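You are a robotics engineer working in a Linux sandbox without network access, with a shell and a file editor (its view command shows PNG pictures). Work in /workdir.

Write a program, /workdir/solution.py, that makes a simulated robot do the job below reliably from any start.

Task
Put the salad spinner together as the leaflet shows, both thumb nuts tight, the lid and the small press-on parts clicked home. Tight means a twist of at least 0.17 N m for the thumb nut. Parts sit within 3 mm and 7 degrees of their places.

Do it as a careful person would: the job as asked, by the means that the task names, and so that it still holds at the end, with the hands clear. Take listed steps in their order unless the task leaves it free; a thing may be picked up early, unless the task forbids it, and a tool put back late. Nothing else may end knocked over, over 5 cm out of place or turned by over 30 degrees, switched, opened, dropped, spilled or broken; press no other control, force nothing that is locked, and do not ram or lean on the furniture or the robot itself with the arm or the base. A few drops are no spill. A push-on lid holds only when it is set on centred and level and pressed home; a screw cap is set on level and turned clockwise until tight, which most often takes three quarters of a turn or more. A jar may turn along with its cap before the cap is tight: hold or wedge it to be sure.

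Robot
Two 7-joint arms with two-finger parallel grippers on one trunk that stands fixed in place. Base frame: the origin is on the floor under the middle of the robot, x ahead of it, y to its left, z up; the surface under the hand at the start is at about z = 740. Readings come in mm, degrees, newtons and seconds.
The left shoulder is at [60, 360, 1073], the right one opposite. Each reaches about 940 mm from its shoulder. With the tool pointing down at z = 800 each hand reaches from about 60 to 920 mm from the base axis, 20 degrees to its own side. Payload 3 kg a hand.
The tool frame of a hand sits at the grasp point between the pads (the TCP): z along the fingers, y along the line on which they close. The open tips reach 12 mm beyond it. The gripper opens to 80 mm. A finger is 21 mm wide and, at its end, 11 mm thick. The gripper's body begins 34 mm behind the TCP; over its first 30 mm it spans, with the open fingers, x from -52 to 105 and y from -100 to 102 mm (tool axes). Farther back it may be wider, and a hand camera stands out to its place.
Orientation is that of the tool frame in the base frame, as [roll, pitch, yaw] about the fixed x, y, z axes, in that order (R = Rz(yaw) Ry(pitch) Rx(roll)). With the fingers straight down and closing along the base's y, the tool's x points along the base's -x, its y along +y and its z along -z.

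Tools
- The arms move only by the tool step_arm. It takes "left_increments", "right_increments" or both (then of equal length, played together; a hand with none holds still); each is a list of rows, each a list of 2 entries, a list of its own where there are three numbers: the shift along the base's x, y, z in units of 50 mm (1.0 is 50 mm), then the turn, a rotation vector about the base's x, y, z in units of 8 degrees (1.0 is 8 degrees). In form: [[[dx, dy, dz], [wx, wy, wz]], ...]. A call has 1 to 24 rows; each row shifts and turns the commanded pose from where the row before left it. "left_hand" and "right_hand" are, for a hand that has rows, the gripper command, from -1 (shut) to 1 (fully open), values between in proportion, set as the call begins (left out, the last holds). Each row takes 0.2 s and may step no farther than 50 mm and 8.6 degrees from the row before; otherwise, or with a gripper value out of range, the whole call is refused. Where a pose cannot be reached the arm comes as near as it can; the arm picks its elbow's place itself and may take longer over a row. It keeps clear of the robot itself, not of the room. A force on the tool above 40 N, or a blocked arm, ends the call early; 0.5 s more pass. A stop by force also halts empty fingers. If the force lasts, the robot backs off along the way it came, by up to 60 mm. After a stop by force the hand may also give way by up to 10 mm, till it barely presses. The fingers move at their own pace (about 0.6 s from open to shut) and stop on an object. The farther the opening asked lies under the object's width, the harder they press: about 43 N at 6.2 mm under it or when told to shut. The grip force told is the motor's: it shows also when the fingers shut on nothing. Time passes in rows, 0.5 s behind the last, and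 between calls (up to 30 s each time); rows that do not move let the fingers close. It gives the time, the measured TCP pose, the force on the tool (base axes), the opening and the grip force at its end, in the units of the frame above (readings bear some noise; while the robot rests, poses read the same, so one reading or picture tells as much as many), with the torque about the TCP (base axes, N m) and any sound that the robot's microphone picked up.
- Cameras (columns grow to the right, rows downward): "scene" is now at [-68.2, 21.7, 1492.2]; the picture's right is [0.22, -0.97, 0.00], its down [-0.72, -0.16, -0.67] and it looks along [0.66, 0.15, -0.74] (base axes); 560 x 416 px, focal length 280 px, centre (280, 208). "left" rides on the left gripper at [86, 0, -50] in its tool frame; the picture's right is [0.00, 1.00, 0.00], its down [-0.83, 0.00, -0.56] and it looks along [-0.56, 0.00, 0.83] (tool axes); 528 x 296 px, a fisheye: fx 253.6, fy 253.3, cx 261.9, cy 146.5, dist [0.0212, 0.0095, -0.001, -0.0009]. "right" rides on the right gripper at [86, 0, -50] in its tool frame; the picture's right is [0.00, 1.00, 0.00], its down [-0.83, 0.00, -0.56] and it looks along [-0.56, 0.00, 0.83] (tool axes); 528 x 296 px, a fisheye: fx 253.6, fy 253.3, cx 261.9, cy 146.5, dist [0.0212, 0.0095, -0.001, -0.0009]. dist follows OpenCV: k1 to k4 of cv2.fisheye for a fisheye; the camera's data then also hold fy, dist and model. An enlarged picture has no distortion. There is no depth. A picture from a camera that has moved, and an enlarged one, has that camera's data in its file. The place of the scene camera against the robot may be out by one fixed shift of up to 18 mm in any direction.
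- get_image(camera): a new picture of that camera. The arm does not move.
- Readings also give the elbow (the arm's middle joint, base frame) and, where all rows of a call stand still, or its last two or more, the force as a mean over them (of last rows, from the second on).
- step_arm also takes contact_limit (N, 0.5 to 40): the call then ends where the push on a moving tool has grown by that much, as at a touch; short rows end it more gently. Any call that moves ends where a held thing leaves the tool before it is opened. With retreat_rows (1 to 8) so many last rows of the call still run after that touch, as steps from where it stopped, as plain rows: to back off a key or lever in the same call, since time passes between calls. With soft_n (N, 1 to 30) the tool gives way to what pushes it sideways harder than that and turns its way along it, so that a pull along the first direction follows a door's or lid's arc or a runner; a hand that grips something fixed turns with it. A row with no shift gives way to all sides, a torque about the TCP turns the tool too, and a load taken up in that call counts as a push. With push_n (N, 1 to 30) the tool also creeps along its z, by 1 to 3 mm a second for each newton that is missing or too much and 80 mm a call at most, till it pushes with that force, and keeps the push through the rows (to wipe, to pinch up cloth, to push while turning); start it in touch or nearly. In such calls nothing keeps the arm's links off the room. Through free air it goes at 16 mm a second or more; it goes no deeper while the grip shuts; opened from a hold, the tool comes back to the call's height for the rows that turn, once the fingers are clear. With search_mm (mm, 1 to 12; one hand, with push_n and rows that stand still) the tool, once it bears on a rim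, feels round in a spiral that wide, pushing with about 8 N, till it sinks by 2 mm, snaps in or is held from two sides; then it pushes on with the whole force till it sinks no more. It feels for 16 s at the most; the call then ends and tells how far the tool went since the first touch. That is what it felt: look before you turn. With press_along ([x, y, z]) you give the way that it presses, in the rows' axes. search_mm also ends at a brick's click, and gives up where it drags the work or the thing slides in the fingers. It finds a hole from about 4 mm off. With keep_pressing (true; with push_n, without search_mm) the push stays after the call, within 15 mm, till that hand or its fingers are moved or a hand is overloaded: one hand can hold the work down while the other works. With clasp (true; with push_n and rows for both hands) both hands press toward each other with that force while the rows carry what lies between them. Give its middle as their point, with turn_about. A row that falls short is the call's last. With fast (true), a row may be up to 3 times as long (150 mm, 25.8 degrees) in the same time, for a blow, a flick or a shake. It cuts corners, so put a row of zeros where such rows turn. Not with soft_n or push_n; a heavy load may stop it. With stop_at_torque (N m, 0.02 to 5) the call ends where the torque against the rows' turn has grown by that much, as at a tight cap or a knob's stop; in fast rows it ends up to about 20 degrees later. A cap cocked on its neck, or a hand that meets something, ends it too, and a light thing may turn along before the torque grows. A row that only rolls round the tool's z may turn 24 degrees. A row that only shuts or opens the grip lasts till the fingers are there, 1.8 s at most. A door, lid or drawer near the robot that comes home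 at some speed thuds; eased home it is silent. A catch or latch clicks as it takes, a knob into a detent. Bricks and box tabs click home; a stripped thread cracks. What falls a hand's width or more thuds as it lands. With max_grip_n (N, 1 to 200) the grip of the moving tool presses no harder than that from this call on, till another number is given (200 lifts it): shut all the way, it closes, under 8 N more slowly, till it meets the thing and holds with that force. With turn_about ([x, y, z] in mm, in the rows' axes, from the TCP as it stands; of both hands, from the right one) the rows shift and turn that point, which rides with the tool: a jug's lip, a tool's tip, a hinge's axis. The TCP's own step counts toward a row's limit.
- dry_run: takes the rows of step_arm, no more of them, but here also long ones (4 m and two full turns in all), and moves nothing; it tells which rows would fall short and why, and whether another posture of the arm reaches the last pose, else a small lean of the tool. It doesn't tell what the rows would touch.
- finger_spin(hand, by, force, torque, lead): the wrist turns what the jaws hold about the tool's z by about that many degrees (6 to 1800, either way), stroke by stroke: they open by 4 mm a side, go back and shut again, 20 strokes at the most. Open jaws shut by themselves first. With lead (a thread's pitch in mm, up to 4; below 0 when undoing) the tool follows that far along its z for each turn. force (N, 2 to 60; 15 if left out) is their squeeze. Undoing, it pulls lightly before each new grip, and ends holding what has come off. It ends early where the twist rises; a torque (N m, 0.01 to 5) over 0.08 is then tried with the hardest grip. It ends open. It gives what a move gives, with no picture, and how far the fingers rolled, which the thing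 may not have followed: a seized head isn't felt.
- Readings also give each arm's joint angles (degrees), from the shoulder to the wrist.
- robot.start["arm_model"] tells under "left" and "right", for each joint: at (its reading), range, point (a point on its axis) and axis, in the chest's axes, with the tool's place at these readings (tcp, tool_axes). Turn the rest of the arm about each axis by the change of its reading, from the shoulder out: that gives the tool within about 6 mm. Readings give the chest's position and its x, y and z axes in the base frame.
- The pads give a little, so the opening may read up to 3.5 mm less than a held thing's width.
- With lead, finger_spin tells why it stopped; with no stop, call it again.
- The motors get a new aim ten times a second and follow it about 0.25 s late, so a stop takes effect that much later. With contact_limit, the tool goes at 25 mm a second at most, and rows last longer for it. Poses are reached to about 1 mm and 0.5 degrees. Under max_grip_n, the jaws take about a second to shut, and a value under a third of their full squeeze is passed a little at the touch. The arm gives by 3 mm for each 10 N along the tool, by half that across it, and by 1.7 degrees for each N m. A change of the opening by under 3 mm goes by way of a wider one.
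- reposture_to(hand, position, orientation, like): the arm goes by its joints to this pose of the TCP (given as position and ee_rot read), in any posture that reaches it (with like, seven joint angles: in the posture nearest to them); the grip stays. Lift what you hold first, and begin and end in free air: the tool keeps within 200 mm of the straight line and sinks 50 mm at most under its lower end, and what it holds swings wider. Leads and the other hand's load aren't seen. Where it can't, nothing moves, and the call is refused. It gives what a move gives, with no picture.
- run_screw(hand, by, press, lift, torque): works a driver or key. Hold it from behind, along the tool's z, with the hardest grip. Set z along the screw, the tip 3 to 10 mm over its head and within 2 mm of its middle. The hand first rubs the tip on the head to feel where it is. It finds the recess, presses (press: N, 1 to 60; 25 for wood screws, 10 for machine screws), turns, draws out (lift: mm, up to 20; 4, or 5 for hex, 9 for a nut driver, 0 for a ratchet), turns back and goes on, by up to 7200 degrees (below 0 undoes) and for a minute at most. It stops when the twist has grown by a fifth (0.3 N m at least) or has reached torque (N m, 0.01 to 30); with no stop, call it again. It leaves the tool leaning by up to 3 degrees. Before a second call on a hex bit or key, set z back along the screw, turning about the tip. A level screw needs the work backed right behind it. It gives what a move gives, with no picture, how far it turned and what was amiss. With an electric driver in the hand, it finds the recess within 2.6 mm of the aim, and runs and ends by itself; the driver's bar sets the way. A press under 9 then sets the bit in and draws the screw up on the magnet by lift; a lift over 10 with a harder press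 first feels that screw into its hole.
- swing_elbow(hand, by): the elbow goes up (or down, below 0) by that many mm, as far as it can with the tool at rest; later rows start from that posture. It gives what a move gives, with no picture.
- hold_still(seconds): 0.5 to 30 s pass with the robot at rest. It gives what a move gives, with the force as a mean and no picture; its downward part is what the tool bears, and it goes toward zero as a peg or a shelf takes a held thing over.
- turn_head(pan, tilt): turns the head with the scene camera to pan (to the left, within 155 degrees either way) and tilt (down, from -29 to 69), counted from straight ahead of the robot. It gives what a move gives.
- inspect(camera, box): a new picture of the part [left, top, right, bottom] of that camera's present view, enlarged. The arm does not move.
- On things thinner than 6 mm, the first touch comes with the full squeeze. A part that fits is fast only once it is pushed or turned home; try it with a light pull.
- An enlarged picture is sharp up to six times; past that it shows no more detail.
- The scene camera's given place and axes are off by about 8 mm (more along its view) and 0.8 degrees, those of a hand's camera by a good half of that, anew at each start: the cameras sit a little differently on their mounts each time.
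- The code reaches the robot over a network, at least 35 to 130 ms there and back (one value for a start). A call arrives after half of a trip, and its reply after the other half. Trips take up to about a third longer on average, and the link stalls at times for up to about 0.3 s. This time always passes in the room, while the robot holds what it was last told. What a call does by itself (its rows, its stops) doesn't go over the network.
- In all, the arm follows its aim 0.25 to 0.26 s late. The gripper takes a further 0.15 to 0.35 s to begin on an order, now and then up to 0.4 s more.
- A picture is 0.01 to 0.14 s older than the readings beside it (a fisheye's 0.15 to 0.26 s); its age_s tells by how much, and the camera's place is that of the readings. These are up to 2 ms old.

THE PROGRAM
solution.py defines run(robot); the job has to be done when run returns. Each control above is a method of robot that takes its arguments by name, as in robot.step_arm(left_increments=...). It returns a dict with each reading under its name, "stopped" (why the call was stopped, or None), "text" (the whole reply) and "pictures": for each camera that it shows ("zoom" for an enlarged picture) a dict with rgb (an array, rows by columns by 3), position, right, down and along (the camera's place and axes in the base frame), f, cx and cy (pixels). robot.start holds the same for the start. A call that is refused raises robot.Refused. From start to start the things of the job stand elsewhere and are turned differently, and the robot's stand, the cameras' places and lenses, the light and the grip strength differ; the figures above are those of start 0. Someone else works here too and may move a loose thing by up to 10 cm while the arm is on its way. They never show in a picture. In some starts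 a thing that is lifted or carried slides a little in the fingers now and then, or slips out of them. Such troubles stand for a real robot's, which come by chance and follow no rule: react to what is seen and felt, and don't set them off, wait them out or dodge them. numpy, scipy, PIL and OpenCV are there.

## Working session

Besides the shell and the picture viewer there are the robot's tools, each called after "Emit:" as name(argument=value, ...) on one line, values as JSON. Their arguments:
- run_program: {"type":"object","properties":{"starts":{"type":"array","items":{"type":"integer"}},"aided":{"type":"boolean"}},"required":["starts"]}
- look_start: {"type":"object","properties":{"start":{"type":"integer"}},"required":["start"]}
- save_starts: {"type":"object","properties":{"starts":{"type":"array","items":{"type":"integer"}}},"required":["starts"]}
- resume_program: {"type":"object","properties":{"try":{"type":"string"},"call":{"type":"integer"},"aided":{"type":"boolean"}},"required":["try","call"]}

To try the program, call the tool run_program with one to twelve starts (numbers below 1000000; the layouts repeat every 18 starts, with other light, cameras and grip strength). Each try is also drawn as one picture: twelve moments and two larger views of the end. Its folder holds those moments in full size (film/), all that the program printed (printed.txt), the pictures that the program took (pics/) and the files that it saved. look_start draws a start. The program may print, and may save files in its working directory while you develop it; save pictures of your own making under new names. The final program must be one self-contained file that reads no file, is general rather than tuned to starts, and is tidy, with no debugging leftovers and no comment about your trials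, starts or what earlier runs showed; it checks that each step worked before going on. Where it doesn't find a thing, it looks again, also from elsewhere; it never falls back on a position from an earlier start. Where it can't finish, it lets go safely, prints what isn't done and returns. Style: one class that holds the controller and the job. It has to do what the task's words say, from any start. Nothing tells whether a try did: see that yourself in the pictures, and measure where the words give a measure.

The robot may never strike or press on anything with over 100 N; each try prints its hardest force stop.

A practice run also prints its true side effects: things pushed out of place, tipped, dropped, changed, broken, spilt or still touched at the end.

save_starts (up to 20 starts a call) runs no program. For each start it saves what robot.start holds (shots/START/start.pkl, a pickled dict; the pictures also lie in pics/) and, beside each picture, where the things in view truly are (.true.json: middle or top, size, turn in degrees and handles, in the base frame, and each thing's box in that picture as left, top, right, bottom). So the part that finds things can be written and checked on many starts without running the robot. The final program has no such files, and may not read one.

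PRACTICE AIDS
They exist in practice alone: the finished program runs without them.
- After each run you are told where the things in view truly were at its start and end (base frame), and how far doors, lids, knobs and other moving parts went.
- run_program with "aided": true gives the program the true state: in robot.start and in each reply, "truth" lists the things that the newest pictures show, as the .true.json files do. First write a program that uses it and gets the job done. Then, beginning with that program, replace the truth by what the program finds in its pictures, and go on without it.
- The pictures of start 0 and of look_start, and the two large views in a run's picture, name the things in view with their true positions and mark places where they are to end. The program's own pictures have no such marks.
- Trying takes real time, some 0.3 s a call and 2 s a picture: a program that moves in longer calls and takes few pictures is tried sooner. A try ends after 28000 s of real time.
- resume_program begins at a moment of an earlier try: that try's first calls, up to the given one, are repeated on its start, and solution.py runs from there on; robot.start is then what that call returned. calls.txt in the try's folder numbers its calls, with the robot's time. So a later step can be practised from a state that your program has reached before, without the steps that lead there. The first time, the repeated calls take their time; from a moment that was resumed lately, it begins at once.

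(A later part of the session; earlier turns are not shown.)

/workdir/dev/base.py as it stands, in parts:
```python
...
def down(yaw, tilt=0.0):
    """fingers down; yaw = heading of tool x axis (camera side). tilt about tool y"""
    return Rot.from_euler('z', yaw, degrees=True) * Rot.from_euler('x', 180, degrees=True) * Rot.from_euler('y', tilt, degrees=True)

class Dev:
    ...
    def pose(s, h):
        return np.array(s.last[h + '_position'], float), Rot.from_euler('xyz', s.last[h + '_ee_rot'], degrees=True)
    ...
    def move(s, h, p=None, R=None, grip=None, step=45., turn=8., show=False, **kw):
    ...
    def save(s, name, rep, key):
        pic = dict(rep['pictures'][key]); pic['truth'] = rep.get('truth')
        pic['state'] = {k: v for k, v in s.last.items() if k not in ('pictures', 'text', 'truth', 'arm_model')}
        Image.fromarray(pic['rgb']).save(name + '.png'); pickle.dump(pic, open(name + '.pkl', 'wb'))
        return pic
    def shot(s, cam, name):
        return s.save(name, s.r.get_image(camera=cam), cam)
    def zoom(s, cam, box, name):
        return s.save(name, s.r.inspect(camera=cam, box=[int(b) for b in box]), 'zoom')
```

Emit:
run_program(starts=[0], aided=true)

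```text
start 0: the program ran to its end; ended at 8 s after 6 calls; force stops 0; side effects: none; picture: runs/002_start0/film.png
truly, at the start (base frame, mm): spinner bowl middle [566.0, 288.0, 790.0], turned 83.0 degrees; pivot bush middle [653.0, -65.0, 752.0], turned -131.0 degrees; spinner basket middle [757.0, 531.0, 792.0], turned -91.0 degrees; small gear middle [623.0, -221.0, 745.0], turned -13.0 degrees; idler gear middle [601.0, 114.0, 745.0], turned 67.0 degrees; large gear middle [660.0, 6.0, 768.0], turned -90.0 degrees; gear cover middle [745.0, -64.0, 758.0], turned -90.0 degrees; spinner crank middle [523.0, -245.0, 753.0], turned 53.0 degrees; spinner lid middle [541.0, 525.0, 778.0], turned 3.0 degrees; thumb nut middle [725.0, 136.0, 747.0], turned -64.0 degrees; thumb nut middle [483.0, 96.0, 747.0], turned 175.0 degrees; brake button middle [821.0, -114.0, 751.0], turned 180.0 degrees; drain stopper middle [478.0, 144.0, 751.0], turned 56.0 degrees; axle cap middle [455.0, -128.0, 746.0], turned 134.0 degrees; spinner grip middle [846.0, 8.0, 750.0], turned 94.0 degrees; gear tray middle [645.0, -64.0, 749.0], turned -90.0 degrees
truly, at the end (base frame, mm): spinner bowl middle [566.0, 288.0, 790.0], turned 83.0 degrees; pivot bush middle [653.0, -65.0, 752.0], turned -131.0 degrees; spinner basket middle [757.0, 531.0, 792.0], turned -91.0 degrees; small gear middle [623.0, -221.0, 745.0], turned -13.0 degrees; idler gear middle [601.0, 114.0, 745.0], turned 67.0 degrees; large gear middle [660.0, 6.0, 768.0], turned -90.0 degrees; gear cover middle [745.0, -64.0, 758.0], turned -90.0 degrees; spinner crank middle [523.0, -245.0, 753.0], turned 53.0 degrees; spinner lid middle [541.0, 525.0, 778.0], turned 3.0 degrees;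 thumb nut middle [725.0, 136.0, 747.0], turned -64.0 degrees; thumb nut middle [483.0, 96.0, 747.0], turned 175.0 degrees; brake button middle [821.0, -114.0, 751.0], turned 180.0 degrees; drain stopper middle [478.0, 144.0, 751.0], turned 56.0 degrees; axle cap middle [455.0, -128.0, 746.0], turned 134.0 degrees; spinner grip middle [846.0, 8.0, 750.0], turned 94.0 degrees; spinner leaflet middle [979.0, 293.0, 873.0], turned -89.0 degrees
foot_top_z': [744.0, 792.0]}, {'name': 'gear cover', 'centre': [745.0, -64.0, 758.0], 'size': [162.0, 105.0, 28.0], 'yaw': -90.0, 'tilt': 0, 'foot_top_z': [744.0, 771.0]}, {'name': 'spinner crank', 'centre': [523.0, -245.0, 753.0], 'size': [59.0, 28.0, 27.0], 'yaw': 53.0, 'tilt': 0, 'foot_top_z': [740.0, 767.0]}, {'name': 'spinner lid', 'centre': [541.0, 525.0, 778.0], 'size': [200.0, 200.0, 76.0], 'yaw': 3.0, 'tilt': 0, 'foot_top_z': [740.0, 816.0]}, {'name': 'thumb nut', 'centre': [725.0, 136.0, 747.0], 'size': [21.0, 21.0, 14.0], 'yaw': -64.0, 'tilt': 0, 'foot_top_z': [740.0, 754.0]}, {'name': 'thumb nut', 'centre': [483.0, 96.0, 747.0], 'size': [21.0, 21.0, 14.0], 'yaw': 175.0, 'tilt': 0, 'foot_top_z': [740.0, 754.0]}, {'name': 'brake button', 'centre': [821.0, -114.0, 751.0], 'size': [20.0, 20.0, 23.0], 'yaw': 180.0, 'tilt': 0, 'foot_top_z': [740.0, 763.0]}, {'name': 'drain stopper', 'centre': [478.0, 144.0, 751.0], 'size': [24.0, 24.0, 22.0], 'yaw': 56.0, 'tilt': 0, 'foot_top_z': [740.0, 762.0]}, {'name': 'axle cap', 'centre': [455.0, -128.0, 746.0], 'size': [19.0, 19.0, 13.0], 'yaw': 134.0, 'tilt': 0, 'foot_top_z': [740.0, 753.0]}, {'name': 'spinner grip', 'centre': [846.0, 8.0, 750.0], 'size': [21.0, 22.0, 30.0], 'yaw': 94.0, 'tilt': 90, 'foot_top_z': [737.0, 764.0]}, {'name': 'gear tray', 'centre': [645.0, -64.0, 749.0], 'size':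 [260.0, 340.0, 18.0], 'yaw': -90.0, 'tilt': 0, 'foot_top_z': [740.0, 758.0]}], 'pictures': []}
{'position': array([ -68.2,   21.8, 1492.2]), 'right': array([ 0.2221, -0.975 ,  0.    ]), 'down': array([-0.7212, -0.1642, -0.673 ]), 'along': array([ 0.6562,  0.1495, -0.7396]), 'f': 1225.3, 'cx': 280.0, 'cy': 604.3, 'age_s': 0.047, 'rgb': (416, 560, 3)}
taken
clock: 7.8
left_position: [759.2, 200.2, 958.7]
left_ee_rot: [-179.9, 0.2, 0.0]
left_force: [0.4, -0.2, -0.2]
left_moment: [0.0, 0.05, -0.01]
left_gripper_width: 80.1
left_finger_force: 0.0
left_joint angles: [12.5, 36.4, 0.5, 82.4, -0.4, 61.5, -166.9]
left_elbow: [305.7, 305.9, 1278.8]
right_position: [571.6, -190.8, 1069.2]
right_ee_rot: [180.0, 0.0, -180.0]
right_force: [-1.0, 0.1, 0.0]
right_moment: [-0.04, 0.03, 0.01]
right_gripper_width: 79.7
right_finger_force: 0.1
right_joint angles: [12.2, -1.3, 6.0, 120.4, 0.1, 60.9, 18.1]
right_elbow: [132.1, -336.4, 1392.0]
left joints allow a turn about the tool's z of: [50.0, -310.0]
chest position: [0.0, -0.0, 1072.9]
chest axes: [[1.0, -0.0002, 0.0], [0.0002, 1.0, 0.0001], [0.0, -0.0001, 1.0]]
head pan, tilt: [12.8, 47.7]
```

```bash
cd /workdir; ls -R runs/002_start0 | head -50; cat runs/002_start0/calls.txt; head -c 1500 runs/002_start0/printed.txt
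```

```text
runs/002_start0:
a_leaf.pkl
a_leaf.png
a_left.pkl
a_left.png
a_scene.pkl
a_scene.png
calls.txt
film
film.png
pics
printed.txt
solution.py

runs/002_start0/film:
00_0s.png
01_0s.png
02_2s.png
03_2s.png
04_2s.png
05_2s.png
06_8s.png
07_8s.png
08_8s.png
09_8s.png
10_8s.png
11_8s.png

runs/002_start0/pics:
000_left.json
000_left.png
000_right.json
000_right.png
000_scene.json
000_scene.png
002_scene.json
002_scene.png
003_zoom.json
003_zoom.png
004_left.json
004_left.png
007_left.json
007_left.png
1 2.0 s step_arm
2 2.0 s get_image
3 2.3 s inspect
4 2.5 s get_image
5 7.8 s step_arm
6 7.9 s get_image
['Refused', 'start']
clock: 2.0
left_position: [450.3, 520.5, 1100.2]
left_ee_rot: [-179.8, 0.0, 179.9]
left_force: [-0.1, -0.2, -0.3]
left_moment: [0.02, 0.01, -0.03]
left_gripper_width: 80.1
left_finger_force: 0.1
left_joint angles: [-4.7, -24.1, -16.1, 138.2, -6.9, 65.3, -16.6]
left_elbow: [2.9, 377.3, 1394.9]
right_position: [571.7, -190.7, 1069.2]
right_ee_rot: [180.0, 0.0, -180.0]
right_force: [-0.4, -0.4, -0.3]
right_moment: [0.04, 0.01, 0.01]
right_gripper_width: 79.7
right_finger_force: 0.1
right_joint angles: [12.2, -1.3, 6.0, 120.4, 0.1, 60.9, 18.2]
right_elbow: [132.1, -336.4, 1392.0]
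left joints allow a turn about the tool's z of: [240.0, -150.0]
chest position: [0.0, -0.1, 1072.9]
chest axes: [[1.0, 0.0001, -0.0001], [-0.0001, 1.0, 0.0002], [0.0001, -0.0002, 1.0]]
head pan, tilt: [12.8, 47.7]
{'stopped': None, 'clock': 2.0, 'left_position': [450.3, 520.5, 1100.2], 'left_ee_rot': [-179.8, 0.0, 179.9], 'left_force': [-0.1, -0.2, -0.3], 'left_moment': [0.02, 0.01, -0.03], 'left_gripper_width': 80.1, 'left_finger_force': 0.1, 'left_joint angles': [-4.7, -24.1, -16.1, 138.2, -6.9, 65.3, -16.6], 'left_elbow': [2.9, 377.3, 1394.9], 'right_position': [571.7, -190.7, 1069.2], 'right_ee_rot': [180.0, 0.0, -180.0], 'right_force': [-0.4, -0.4, -0.3], 'right_moment': [0.04, 0.01, 0.01], 'right_gripper_width': 79.7, 'right_finger_force': 0.1, 'right_joint angles': [12.2, -1.3, 6.0, 120.4, 0.1, 60.9, 18.2], 'right_elbow': [132.1, -336.4, 1392.0], "left joints allow a turn abou
```

View /workdir/runs/002_start0/a_leaf.png

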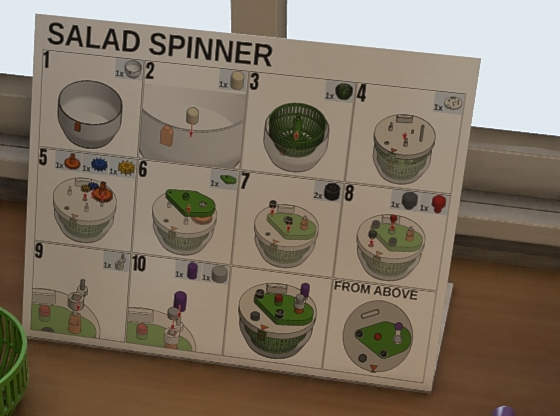

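```bash
cd /workdir; cat >> dev/base.py <<'EOF'
def project(pic, P):
    d = np.atleast_2d(P) - np.array(pic['position'])
    x, y, z = d @ np.array(pic['right']), d @ np.array(pic['down']), d @ np.array(pic['along'])
    if pic.get('model') == 'fisheye':
        r = np.hypot(x, y); th = np.arctan2(r, z); k = pic['dist']
        td = th * (1 + k[0] * th**2 + k[1] * th**4 + k[2] * th**6 + k[3] * th**8)
        s = td / np.maximum(r, 1e-9)
        return np.stack([pic['cx'] + pic['f'] * s * x, pic['cy'] + pic['fy'] * s * y], -1)
    return np.stack([pic['cx'] + pic['f'] * x / z, pic['cy'] + pic.get('fy', pic['f']) * y / z], -1)
EOF
cat dev/base.py > solution.py; cat >> solution.py <<'EOF'
def run(robot):
    d = Dev(robot)
    d.move('left', [790, 293, 930], down(180, -42))
    p = d.shot('left', 'a_left')
    for i in range(4):
        for j in range(3):
            P = np.array([979 - (j - 1) * 0, 293 + 120 - 80 * i, 873 + 62 - 78 * j])
            u, v = project(p, P)[0]
            print(i, j, u, v)
            try:
                z = d.zoom('left', [max(0,u - 62), max(0,v - 50), min(528,u + 62), min(296,v + 50)], f'z{j}{i}')
                print({k: (v if k != 'rgb' else v.shape) for k, v in z.items() if k not in ('truth','state')})
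            except Exception as e: print(e)
EOF
```

```text
(no output)
```

Emit:
run_program(starts=[0])

```text
start 0: the program ran to its end; ended at 7 s after 14 calls; force stops 0; side effects: none; picture: runs/003_start0/film.png
truly, at the start (base frame, mm): spinner bowl middle [566.0, 288.0, 790.0], turned 83.0 degrees; pivot bush middle [653.0, -65.0, 752.0], turned -131.0 degrees; spinner basket middle [757.0, 531.0, 792.0], turned -91.0 degrees; small gear middle [623.0, -221.0, 745.0], turned -13.0 degrees; idler gear middle [601.0, 114.0, 745.0], turned 67.0 degrees; large gear middle [660.0, 6.0, 768.0], turned -90.0 degrees; gear cover middle [745.0, -64.0, 758.0], turned -90.0 degrees; spinner crank middle [523.0, -245.0, 753.0], turned 53.0 degrees; spinner lid middle [541.0, 525.0, 778.0], turned 3.0 degrees; thumb nut middle [725.0, 136.0, 747.0], turned -64.0 degrees; thumb nut middle [483.0, 96.0, 747.0], turned 175.0 degrees; brake button middle [821.0, -114.0, 751.0], turned 180.0 degrees; drain stopper middle [478.0, 144.0, 751.0], turned 56.0 degrees; axle cap middle [455.0, -128.0, 746.0], turned 134.0 degrees; spinner grip middle [846.0, 8.0, 750.0], turned 94.0 degrees; gear tray middle [645.0, -64.0, 749.0], turned -90.0 degrees
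truly, at the end (base frame, mm): spinner bowl middle [566.0, 288.0, 790.0], turned 83.0 degrees; pivot bush middle [653.0, -65.0, 752.0], turned -131.0 degrees; spinner basket middle [757.0, 531.0, 792.0], turned -91.0 degrees; small gear middle [623.0, -221.0, 745.0], turned -13.0 degrees; idler gear middle [601.0, 114.0, 745.0], turned 67.0 degrees; large gear middle [660.0, 6.0, 768.0], turned -90.0 degrees; gear cover middle [745.0, -64.0, 758.0], turned -90.0 degrees; spinner crank middle [523.0, -245.0, 753.0], turned 53.0 degrees; spinner lid middle [541.0, 525.0, 778.0], turned 3.0 degrees; thumb nut middle [725.0, 136.0, 747.0], turned -64.0 degrees; thumb nut middle [483.0, 96.0, 747.0], turned 175.0 degrees; brake button middle [821.0, -114.0, 751.0], turned 180.0 degrees; drain stopper middle [478.0, 144.0, 751.0], turned 56.0 degrees; axle cap middle [455.0, -128.0, 746.0], turned 134.0 degrees; spinner grip middle [846.0, 8.0, 750.0], turned 94.0 degrees; spinner leaflet middle [979.0, 293.0, 873.0], turned -89.0 degrees
2415, -0.0031,  0.9704]), 'along': array([ 0.9704,  0.0034, -0.2415]), 'f': 942.9, 'cx': 101.4, 'cy': -86.5, 'age_s': 0.245, 'rgb': (528, 528, 3)}
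1 1 297.9861916018075 162.63131273834372
{'position': array([693.6, 290.6, 908.9]), 'right': array([-0.0026,  1.    ,  0.0039]), 'down': array([ 0.2415, -0.0031,  0.9705]), 'along': array([ 0.9704,  0.0034, -0.2415]), 'f': 1017.8, 'cx': 110.5, 'cy': 195.9, 'age_s': 0.231, 'rgb': (528, 528, 3)}
1 2 295.257898716088 100.3869193719619
{'position': array([693.6, 290.6, 908.9]), 'right': array([-0.0026,  1.    ,  0.0039]), 'down': array([ 0.2415, -0.0031,  0.9705]), 'along': array([ 0.9705,  0.0034, -0.2415]), 'f': 993.1, 'cx': 118.6, 'cy': 464.4, 'age_s': 0.24, 'rgb': (528, 528, 3)}
2 0 227.60085485569775 231.35870843003795
{'position': array([693.6, 290.6, 908.9]), 'right': array([-0.0026,  1.    ,  0.0039]), 'down': array([ 0.2414, -0.0031,  0.9705]), 'along': array([ 0.9705,  0.0034, -0.2414]), 'f': 944.6, 'cx': 416.6, 'cy': -90.9, 'age_s': 0.217, 'rgb': (528, 528, 3)}
2 1 228.44179100008193 162.86753928809006
{'position': array([693.6, 290.6, 908.9]), 'right': array([-0.0026,  1.    ,  0.0039]), 'down': array([ 0.2415, -0.0031,  0.9705]), 'along': array([ 0.9705,  0.0034, -0.2414]), 'f': 1018.8, 'cx': 412.0, 'cy': 196.0, 'age_s': 0.236, 'rgb': (528, 528, 3)}
2 2 230.5159764317755 100.5122034426991
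{'position': array([693.6, 290.6, 908.9]), 'right': array([-0.0026,  1.    ,  0.0039]), 'down': array([ 0.2415, -0.0031,  0.9705]), 'along': array([ 0.9705,  0.0034, -0.2415]), 'f': 994.0, 'cx': 403.4, 'cy': 464.4, 'age_s': 0.222, 'rgb': (528, 528, 3)}
3 0 160.24980542886794 227.92242320643038
{'position': array([693.6, 290.6, 908.9]), 'right': array([-0.0026,  1.    ,  0.0039]), 'down': array([ 0.2415, -0.0031,  0.9705]), 'along': array([ 0.9705,  0.0034, -0.2415]), 'f': 793.2, 'cx': 654.2, 'cy': -45.3, 'age_s': 0.238, 'rgb': (528, 528, 3)}
3 1 163.1104738263968 162.38856074230992
{'position': array([693.6, 290.6, 908.9]), 'right': array([-0.0026,  1.    ,  0.0039]), 'down': array([ 0.2415, -0.0031,  0.9705]), 'along': array([ 0.9704,  0.0034, -0.2415]), 'f': 882.7, 'cx': 657.1, 'cy': 199.2, 'age_s': 0.238, 'rgb': (528, 528, 3)}
3 2 169.19291881902376 102.3579441880359
{'position': array([693.5, 290.6, 908.9]), 'right': array([-0.0026,  1.    ,  0.0039]), 'down': array([ 0.2415, -0.0031,  0.9705]), 'along': array([ 0.9704,  0.0034, -0.2415]), 'f': 871.8, 'cx': 634.7, 'cy': 446.9, 'age_s': 0.227, 'rgb': (528, 528, 3)}
```

```bash
cd /workdir; python3 -c "
import numpy as np
from PIL import Image
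for j in range(3):
    ims=[np.array(Image.open(f'runs/003_start0/z{j}{i}.png').rotate(180).resize((700,700),Image.LANCZOS)) for i in range(4)]
    Image.fromarray(np.vstack([np.hstack(ims[:2]),np.hstack(ims[2:])])).save(f'v/leaf{j}.png')
"
```

```text
(no output)
```

View /workdir/v/leaf0.png

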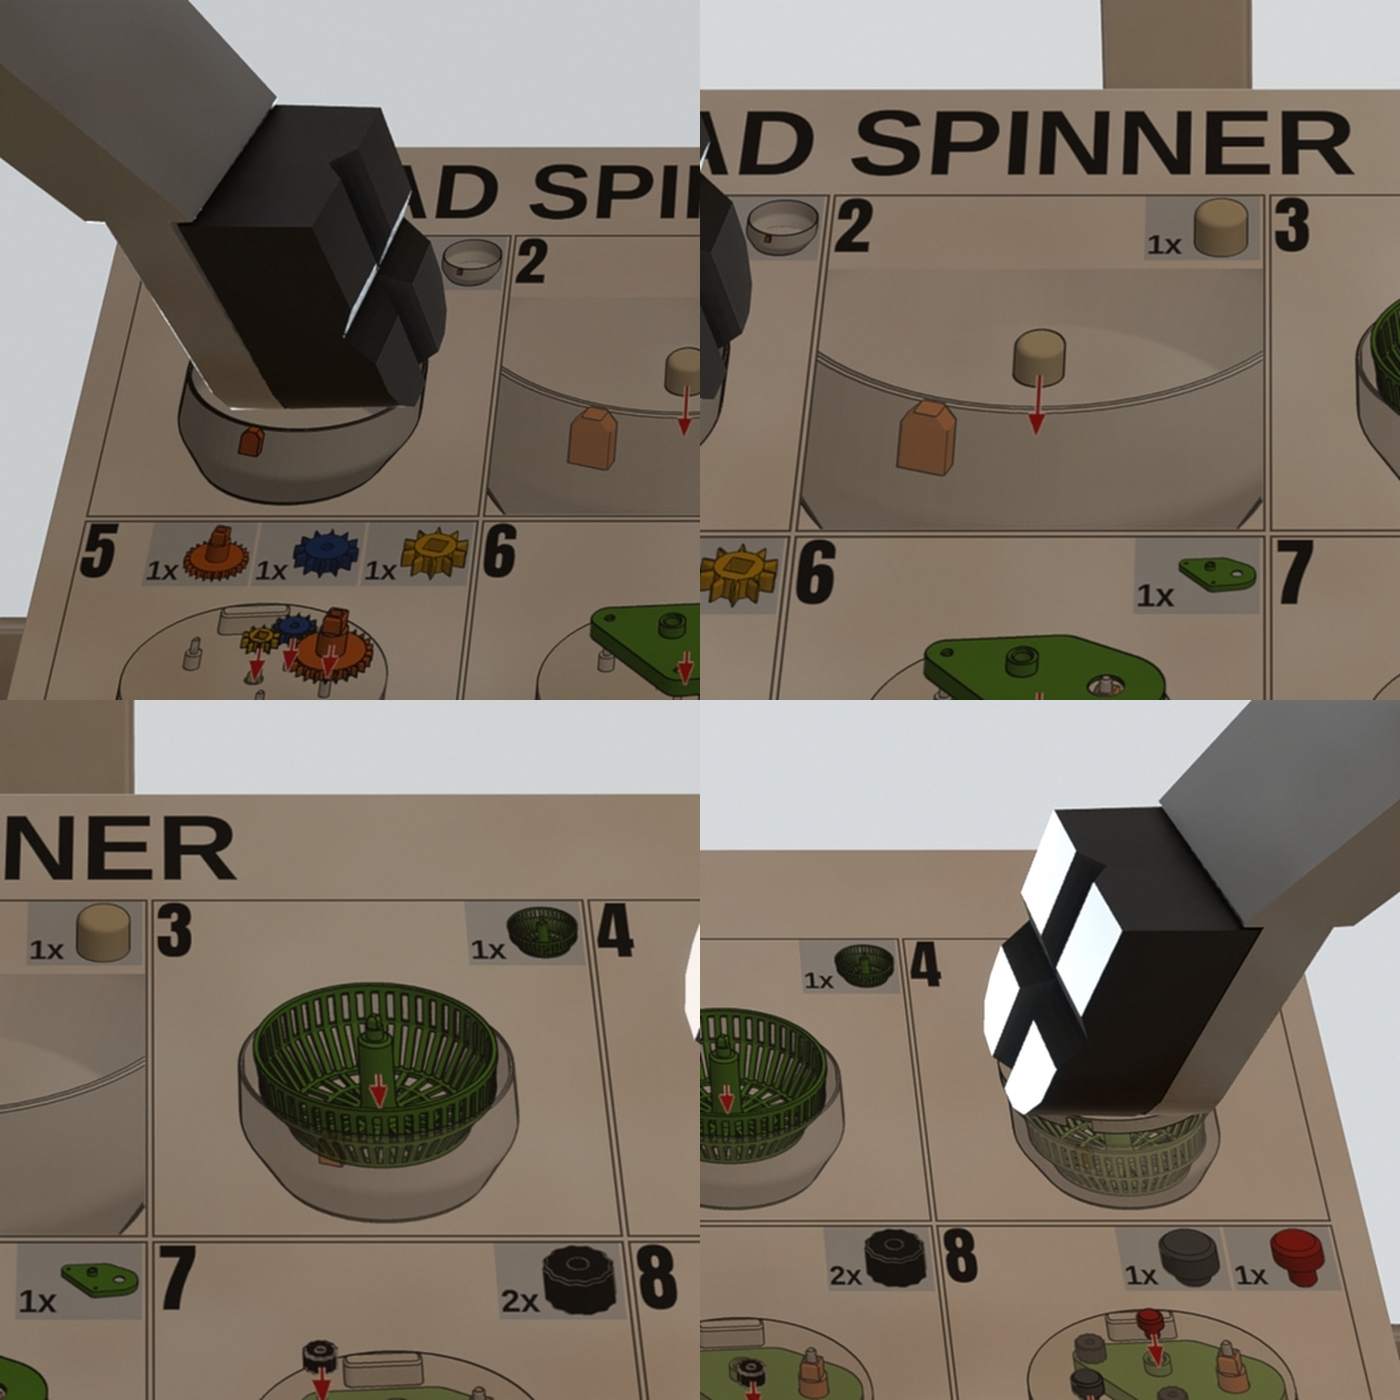

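View /workdir/v/leaf1.png

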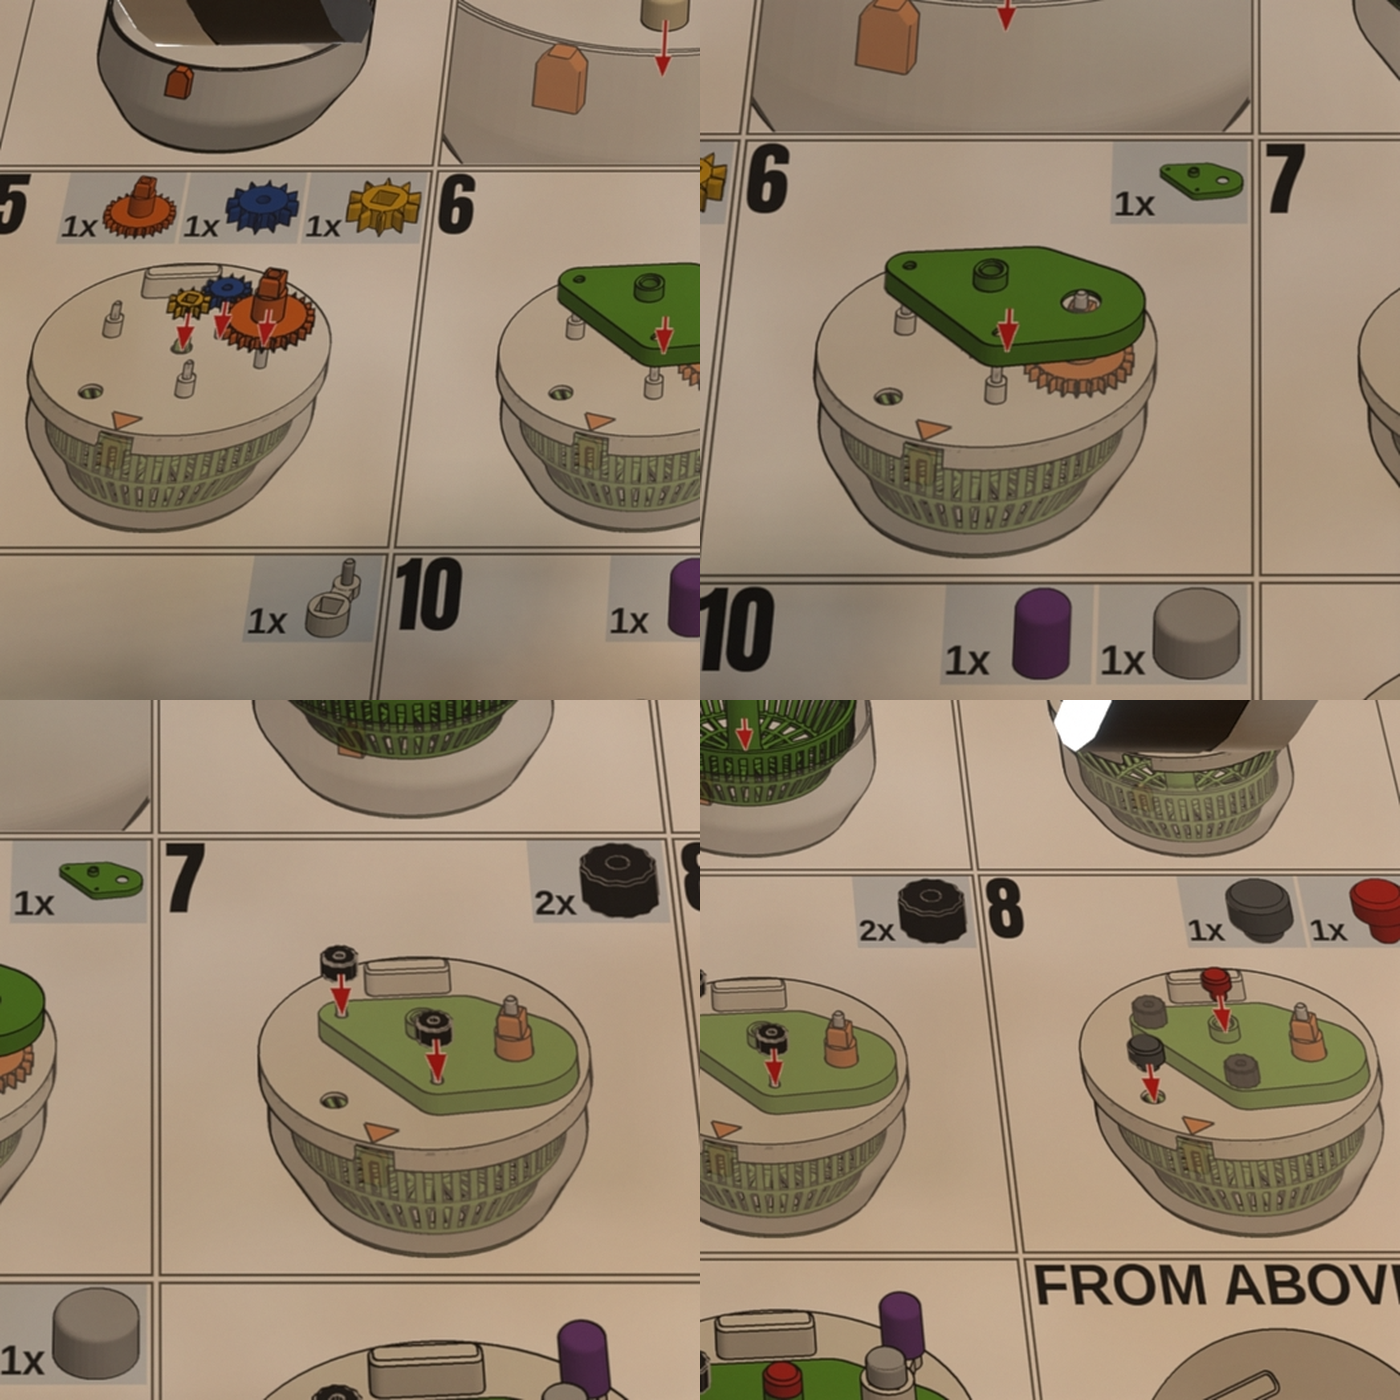

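View /workdir/v/leaf2.png

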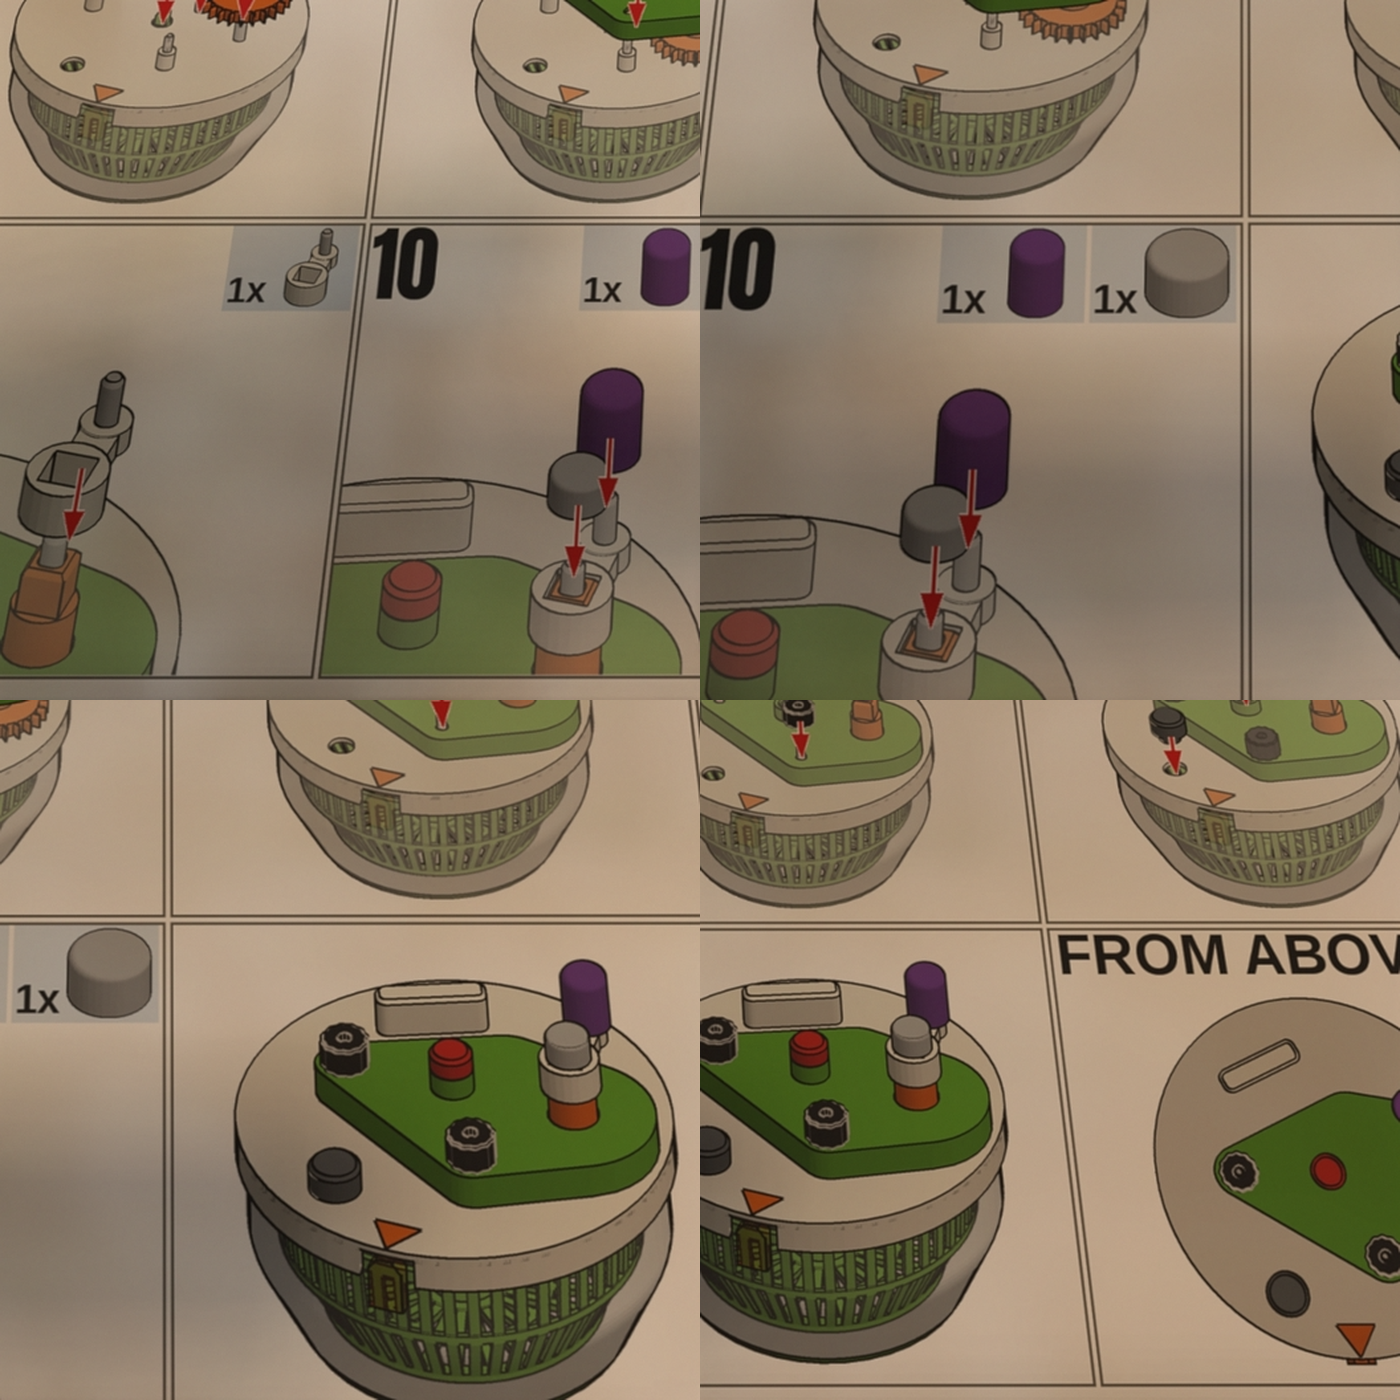

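```bash
cd /workdir
cat >> dev/base.py <<'EOF'
CAMP = np.array([86., 0, -50])
def view_pose(P, dist, heading, elev, off=30.):
    """camera at distance dist from P, on side 'heading', elevation elev; target seen 'off' deg from tool z"""
    P = np.array(P, float)
    c = P + dist * np.array([np.cos(np.radians(elev)) * np.cos(np.radians(heading)), np.cos(np.radians(elev)) * np.sin(np.radians(heading)), np.sin(np.radians(elev))])
    R = down(heading, -((90 - elev) - off))
    return c - R.apply(CAMP), R
def zoom_at(d, h, P, size, name):
    p, R = d.pose(h)
    base = d.r.start['pictures'][h]
    cam = dict(base); R0 = Rot.from_euler('xyz', d.r.start[h + '_ee_rot'], degrees=True); p0 = np.array(d.r.start[h + '_position'])
    T = R * R0.inv()
    cam['position'] = p + T.apply(base['position'] - p0)
    for k in ('right', 'down', 'along'): cam[k] = T.apply(base[k])
    u, v = project(cam, P)[0]; r = max(24, 253 * size / 2 / np.linalg.norm(cam['position'] - P))
    return d.zoom(h, [max(0, u - r), max(0, v - r), min(528, u + r), min(296, v + r)], name)
EOF
cat dev/base.py > solution.py; cat >> solution.py <<'EOF'
def run(robot):
    d = Dev(robot)
    T = {}
    for t in robot.start['truth']: T[t['name']] = t
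    d.move('right', [450, -450, 1100], down(180))
    def views(name, tag, vs, dz=0):
        P = np.array(T[name]['centre']) + [0, 0, dz]
        for i, (dist, head, elev, size) in enumerate(vs):
            d.move('left', *view_pose(P, dist, head, elev))
            z = zoom_at(d, 'left', P, size, f'{tag}{i}')
    views('spinner bowl', 'bowl', [(280, 180, 85, 230), (280, 180, 45, 230), (280, 90, 25, 230), (230, 180, 60, 60)])
    views('spinner lid', 'lid', [(280, 180, 85, 230), (280, 180, 45, 230), (280, 120, 30, 230), (280, 250, 45, 230)])
    views('spinner basket', 'basket', [(260, 200, 85, 200), (260, 200, 45, 200), (260, 150, 25, 200), (170, 200, 50, 60)], 10)
EOF
```

```text
(no output)
```

Emit:
run_program(starts=[0], aided=true)

```text
start 0: the program ran to its end; ended at 33 s after 25 calls; force stops 0; side effects: none; picture: runs/004_start0/film.png
truly, at the start (base frame, mm): spinner bowl middle [566.0, 288.0, 790.0], turned 83.0 degrees; pivot bush middle [653.0, -65.0, 752.0], turned -131.0 degrees; spinner basket middle [757.0, 531.0, 792.0], turned -91.0 degrees; small gear middle [623.0, -221.0, 745.0], turned -13.0 degrees; idler gear middle [601.0, 114.0, 745.0], turned 67.0 degrees; large gear middle [660.0, 6.0, 768.0], turned -90.0 degrees; gear cover middle [745.0, -64.0, 758.0], turned -90.0 degrees; spinner crank middle [523.0, -245.0, 753.0], turned 53.0 degrees; spinner lid middle [541.0, 525.0, 778.0], turned 3.0 degrees; thumb nut middle [725.0, 136.0, 747.0], turned -64.0 degrees; thumb nut middle [483.0, 96.0, 747.0], turned 175.0 degrees; brake button middle [821.0, -114.0, 751.0], turned 180.0 degrees; drain stopper middle [478.0, 144.0, 751.0], turned 56.0 degrees; axle cap middle [455.0, -128.0, 746.0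], turned 134.0 degrees; spinner grip middle [846.0, 8.0, 750.0], turned 94.0 degrees; gear tray middle [645.0, -64.0, 749.0], turned -90.0 degrees
truly, at the end (base frame, mm): spinner bowl middle [566.0, 288.0, 790.0], turned 83.0 degrees; pivot bush middle [653.0, -65.0, 752.0], turned -131.0 degrees; spinner basket middle [757.0, 531.0, 792.0], turned -91.0 degrees; small gear middle [623.0, -221.0, 745.0], turned -13.0 degrees; idler gear middle [601.0, 114.0, 745.0], turned 67.0 degrees; large gear middle [660.0, 6.0, 768.0], turned -90.0 degrees; gear cover middle [745.0, -64.0, 758.0], turned -90.0 degrees; spinner crank middle [523.0, -245.0, 753.0], turned 53.0 degrees; spinner lid middle [541.0, 525.0, 778.0], turned 3.0 degrees; thumb nut middle [725.0, 136.0, 747.0], turned -64.0 degrees; thumb nut middle [483.0, 96.0, 747.0], turned 175.0 degrees; brake button middle [821.0, -114.0, 751.0], turned 180.0 degrees; drain stopper middle [478.0, 144.0, 751.0], turned 56.0 degrees; axle cap middle [455.0, -128.0, 746.0], turned 134.0 degrees; spinner grip middle [846.0, 8.0, 750.0], turned 94.0 degrees; spinner leaflet middle [979.0, 293.0, 873.0], turned -89.0 degrees
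 right t 2.0 [450.4, -450.7, 1099.6] [179.8, 0.1, -179.9] F [0.8, 0.1, 0.2] M [-0.05, 0.01, -0.02] w 79.7 0.1 stop None {}
 left t 3.3 [596.6, 289.8, 988.2] [-180.0, -25.3, 180.0] F [-0.3, 0.1, 1.1] M [0.04, 0.01, 0.02] w 80.1 0.0 stop None {}
 left t 5.4 [462.7, 286.2, 962.7] [179.9, 15.3, -179.8] F [0.6, -0.6, -0.4] M [0.03, 0.03, -0.03] w 80.1 0.1 stop None {}
 left t 8.7 [564.5, 443.2, 917.6] [-179.9, 35.1, 89.7] F [-0.1, 0.4, 0.6] M [0.05, 0.0, -0.02] w 80.1 0.0 stop None {}
 left t 12.1 [536.4, 287.3, 939.7] [179.7, 0.2, 179.9] F [0.2, 0.8, 1.1] M [0.01, 0.02, -0.02] w 80.1 0.0 stop None {}
 left t 14.1 [572.3, 525.5, 975.6] [-179.8, -25.0, -180.0] F [-0.7, -0.9, 1.2] M [0.01, -0.01, -0.01] w 80.1 0.0 stop None {}
 left t 16.2 [439.0, 523.8, 949.3] [-180.0, 15.2, 179.8] F [0.5, -0.3, -0.7] M [-0.01, -0.02, -0.01] w 80.1 0.0 stop None {}
 left t 18.7 [470.2, 647.1, 918.5] [-179.8, 30.3, 119.7] F [-0.2, -0.3, 0.4] M [0.02, -0.01, -0.01] w 80.1 0.0 stop None {}
 left t 23.0 [507.2, 429.7, 951.1] [-179.9, 15.0, -109.9] F [0.1, 0.4, 1.2] M [-0.03, -0.02, -0.02] w 80.1 0.0 stop None {}
 left t 26.0 [756.2, 531.8, 976.8] [178.5, -20.7, -154.1] F [-0.1, 0.4, 0.0] M [-0.02, 0.07, 0.02] w 80.1 0.1 stop None {}
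 left t 28.6 [642.4, 487.5, 956.2] [-177.6, 19.1, -153.9] F [0.2, 0.4, -1.1] M [-0.01, 0.03, -0.01] w 80.1 0.1 stop None {}
 left t 30.9 [606.8, 584.5, 916.3] [-174.9, 39.2, 157.0] F [-0.5, -0.8, 0.6] M [-0.05, 0.07, 0.02] w 80.1 0.1 stop None {}
 left t 33.1 [710.9, 512.8, 894.6] [-178.0, 14.2, -154.0] F [-0.2, 0.1, 0.2] M [0.02, -0.01, -0.04] w 80.1 0.1 stop None {}
```

```bash
cd /workdir; cat > dev/mont.py <<'EOF'
import sys, numpy as np, cv2, glob
from PIL import Image
def mont(files, out, cols=4, size=None, rot=True):
    ims=[]
    for f in files:
        im=Image.open(f).convert('RGB') if isinstance(f,str) else Image.fromarray(f)
        if rot: im=im.rotate(180)
        if size:
            k=size/max(im.size); im=im.resize((int(im.size[0]*k),int(im.size[1]*k)),Image.LANCZOS)
        a=np.array(im).copy()
        if isinstance(f,str): cv2.putText(a,f.split('/')[-1][:-4],(4,14),0,0.5,(255,255,0),1)
        ims.append(a)
    H=max(i.shape[0] for i in ims); W=max(i.shape[1] for i in ims)
    rows=(len(ims)+cols-1)//cols
    M=np.zeros((rows*H,min(cols,len(ims))*W,3),np.uint8)
    for k,i in enumerate(ims): M[k//cols*H:k//cols*H+i.shape[0],k%cols*W:k%cols*W+i.shape[1]]=i
    Image.fromarray(M).save(out)
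if __name__=='__main__':
    out,cols,size=sys.argv[1],int(sys.argv[2]),int(sys.argv[3])
    mont(sys.argv[4:],out,abs(cols),size or None,rot=cols>0)
EOF
python3 dev/mont.py v/m.png 4 0 runs/004_start0/{bowl,lid,basket}?.png
```

```text
(no output)
```

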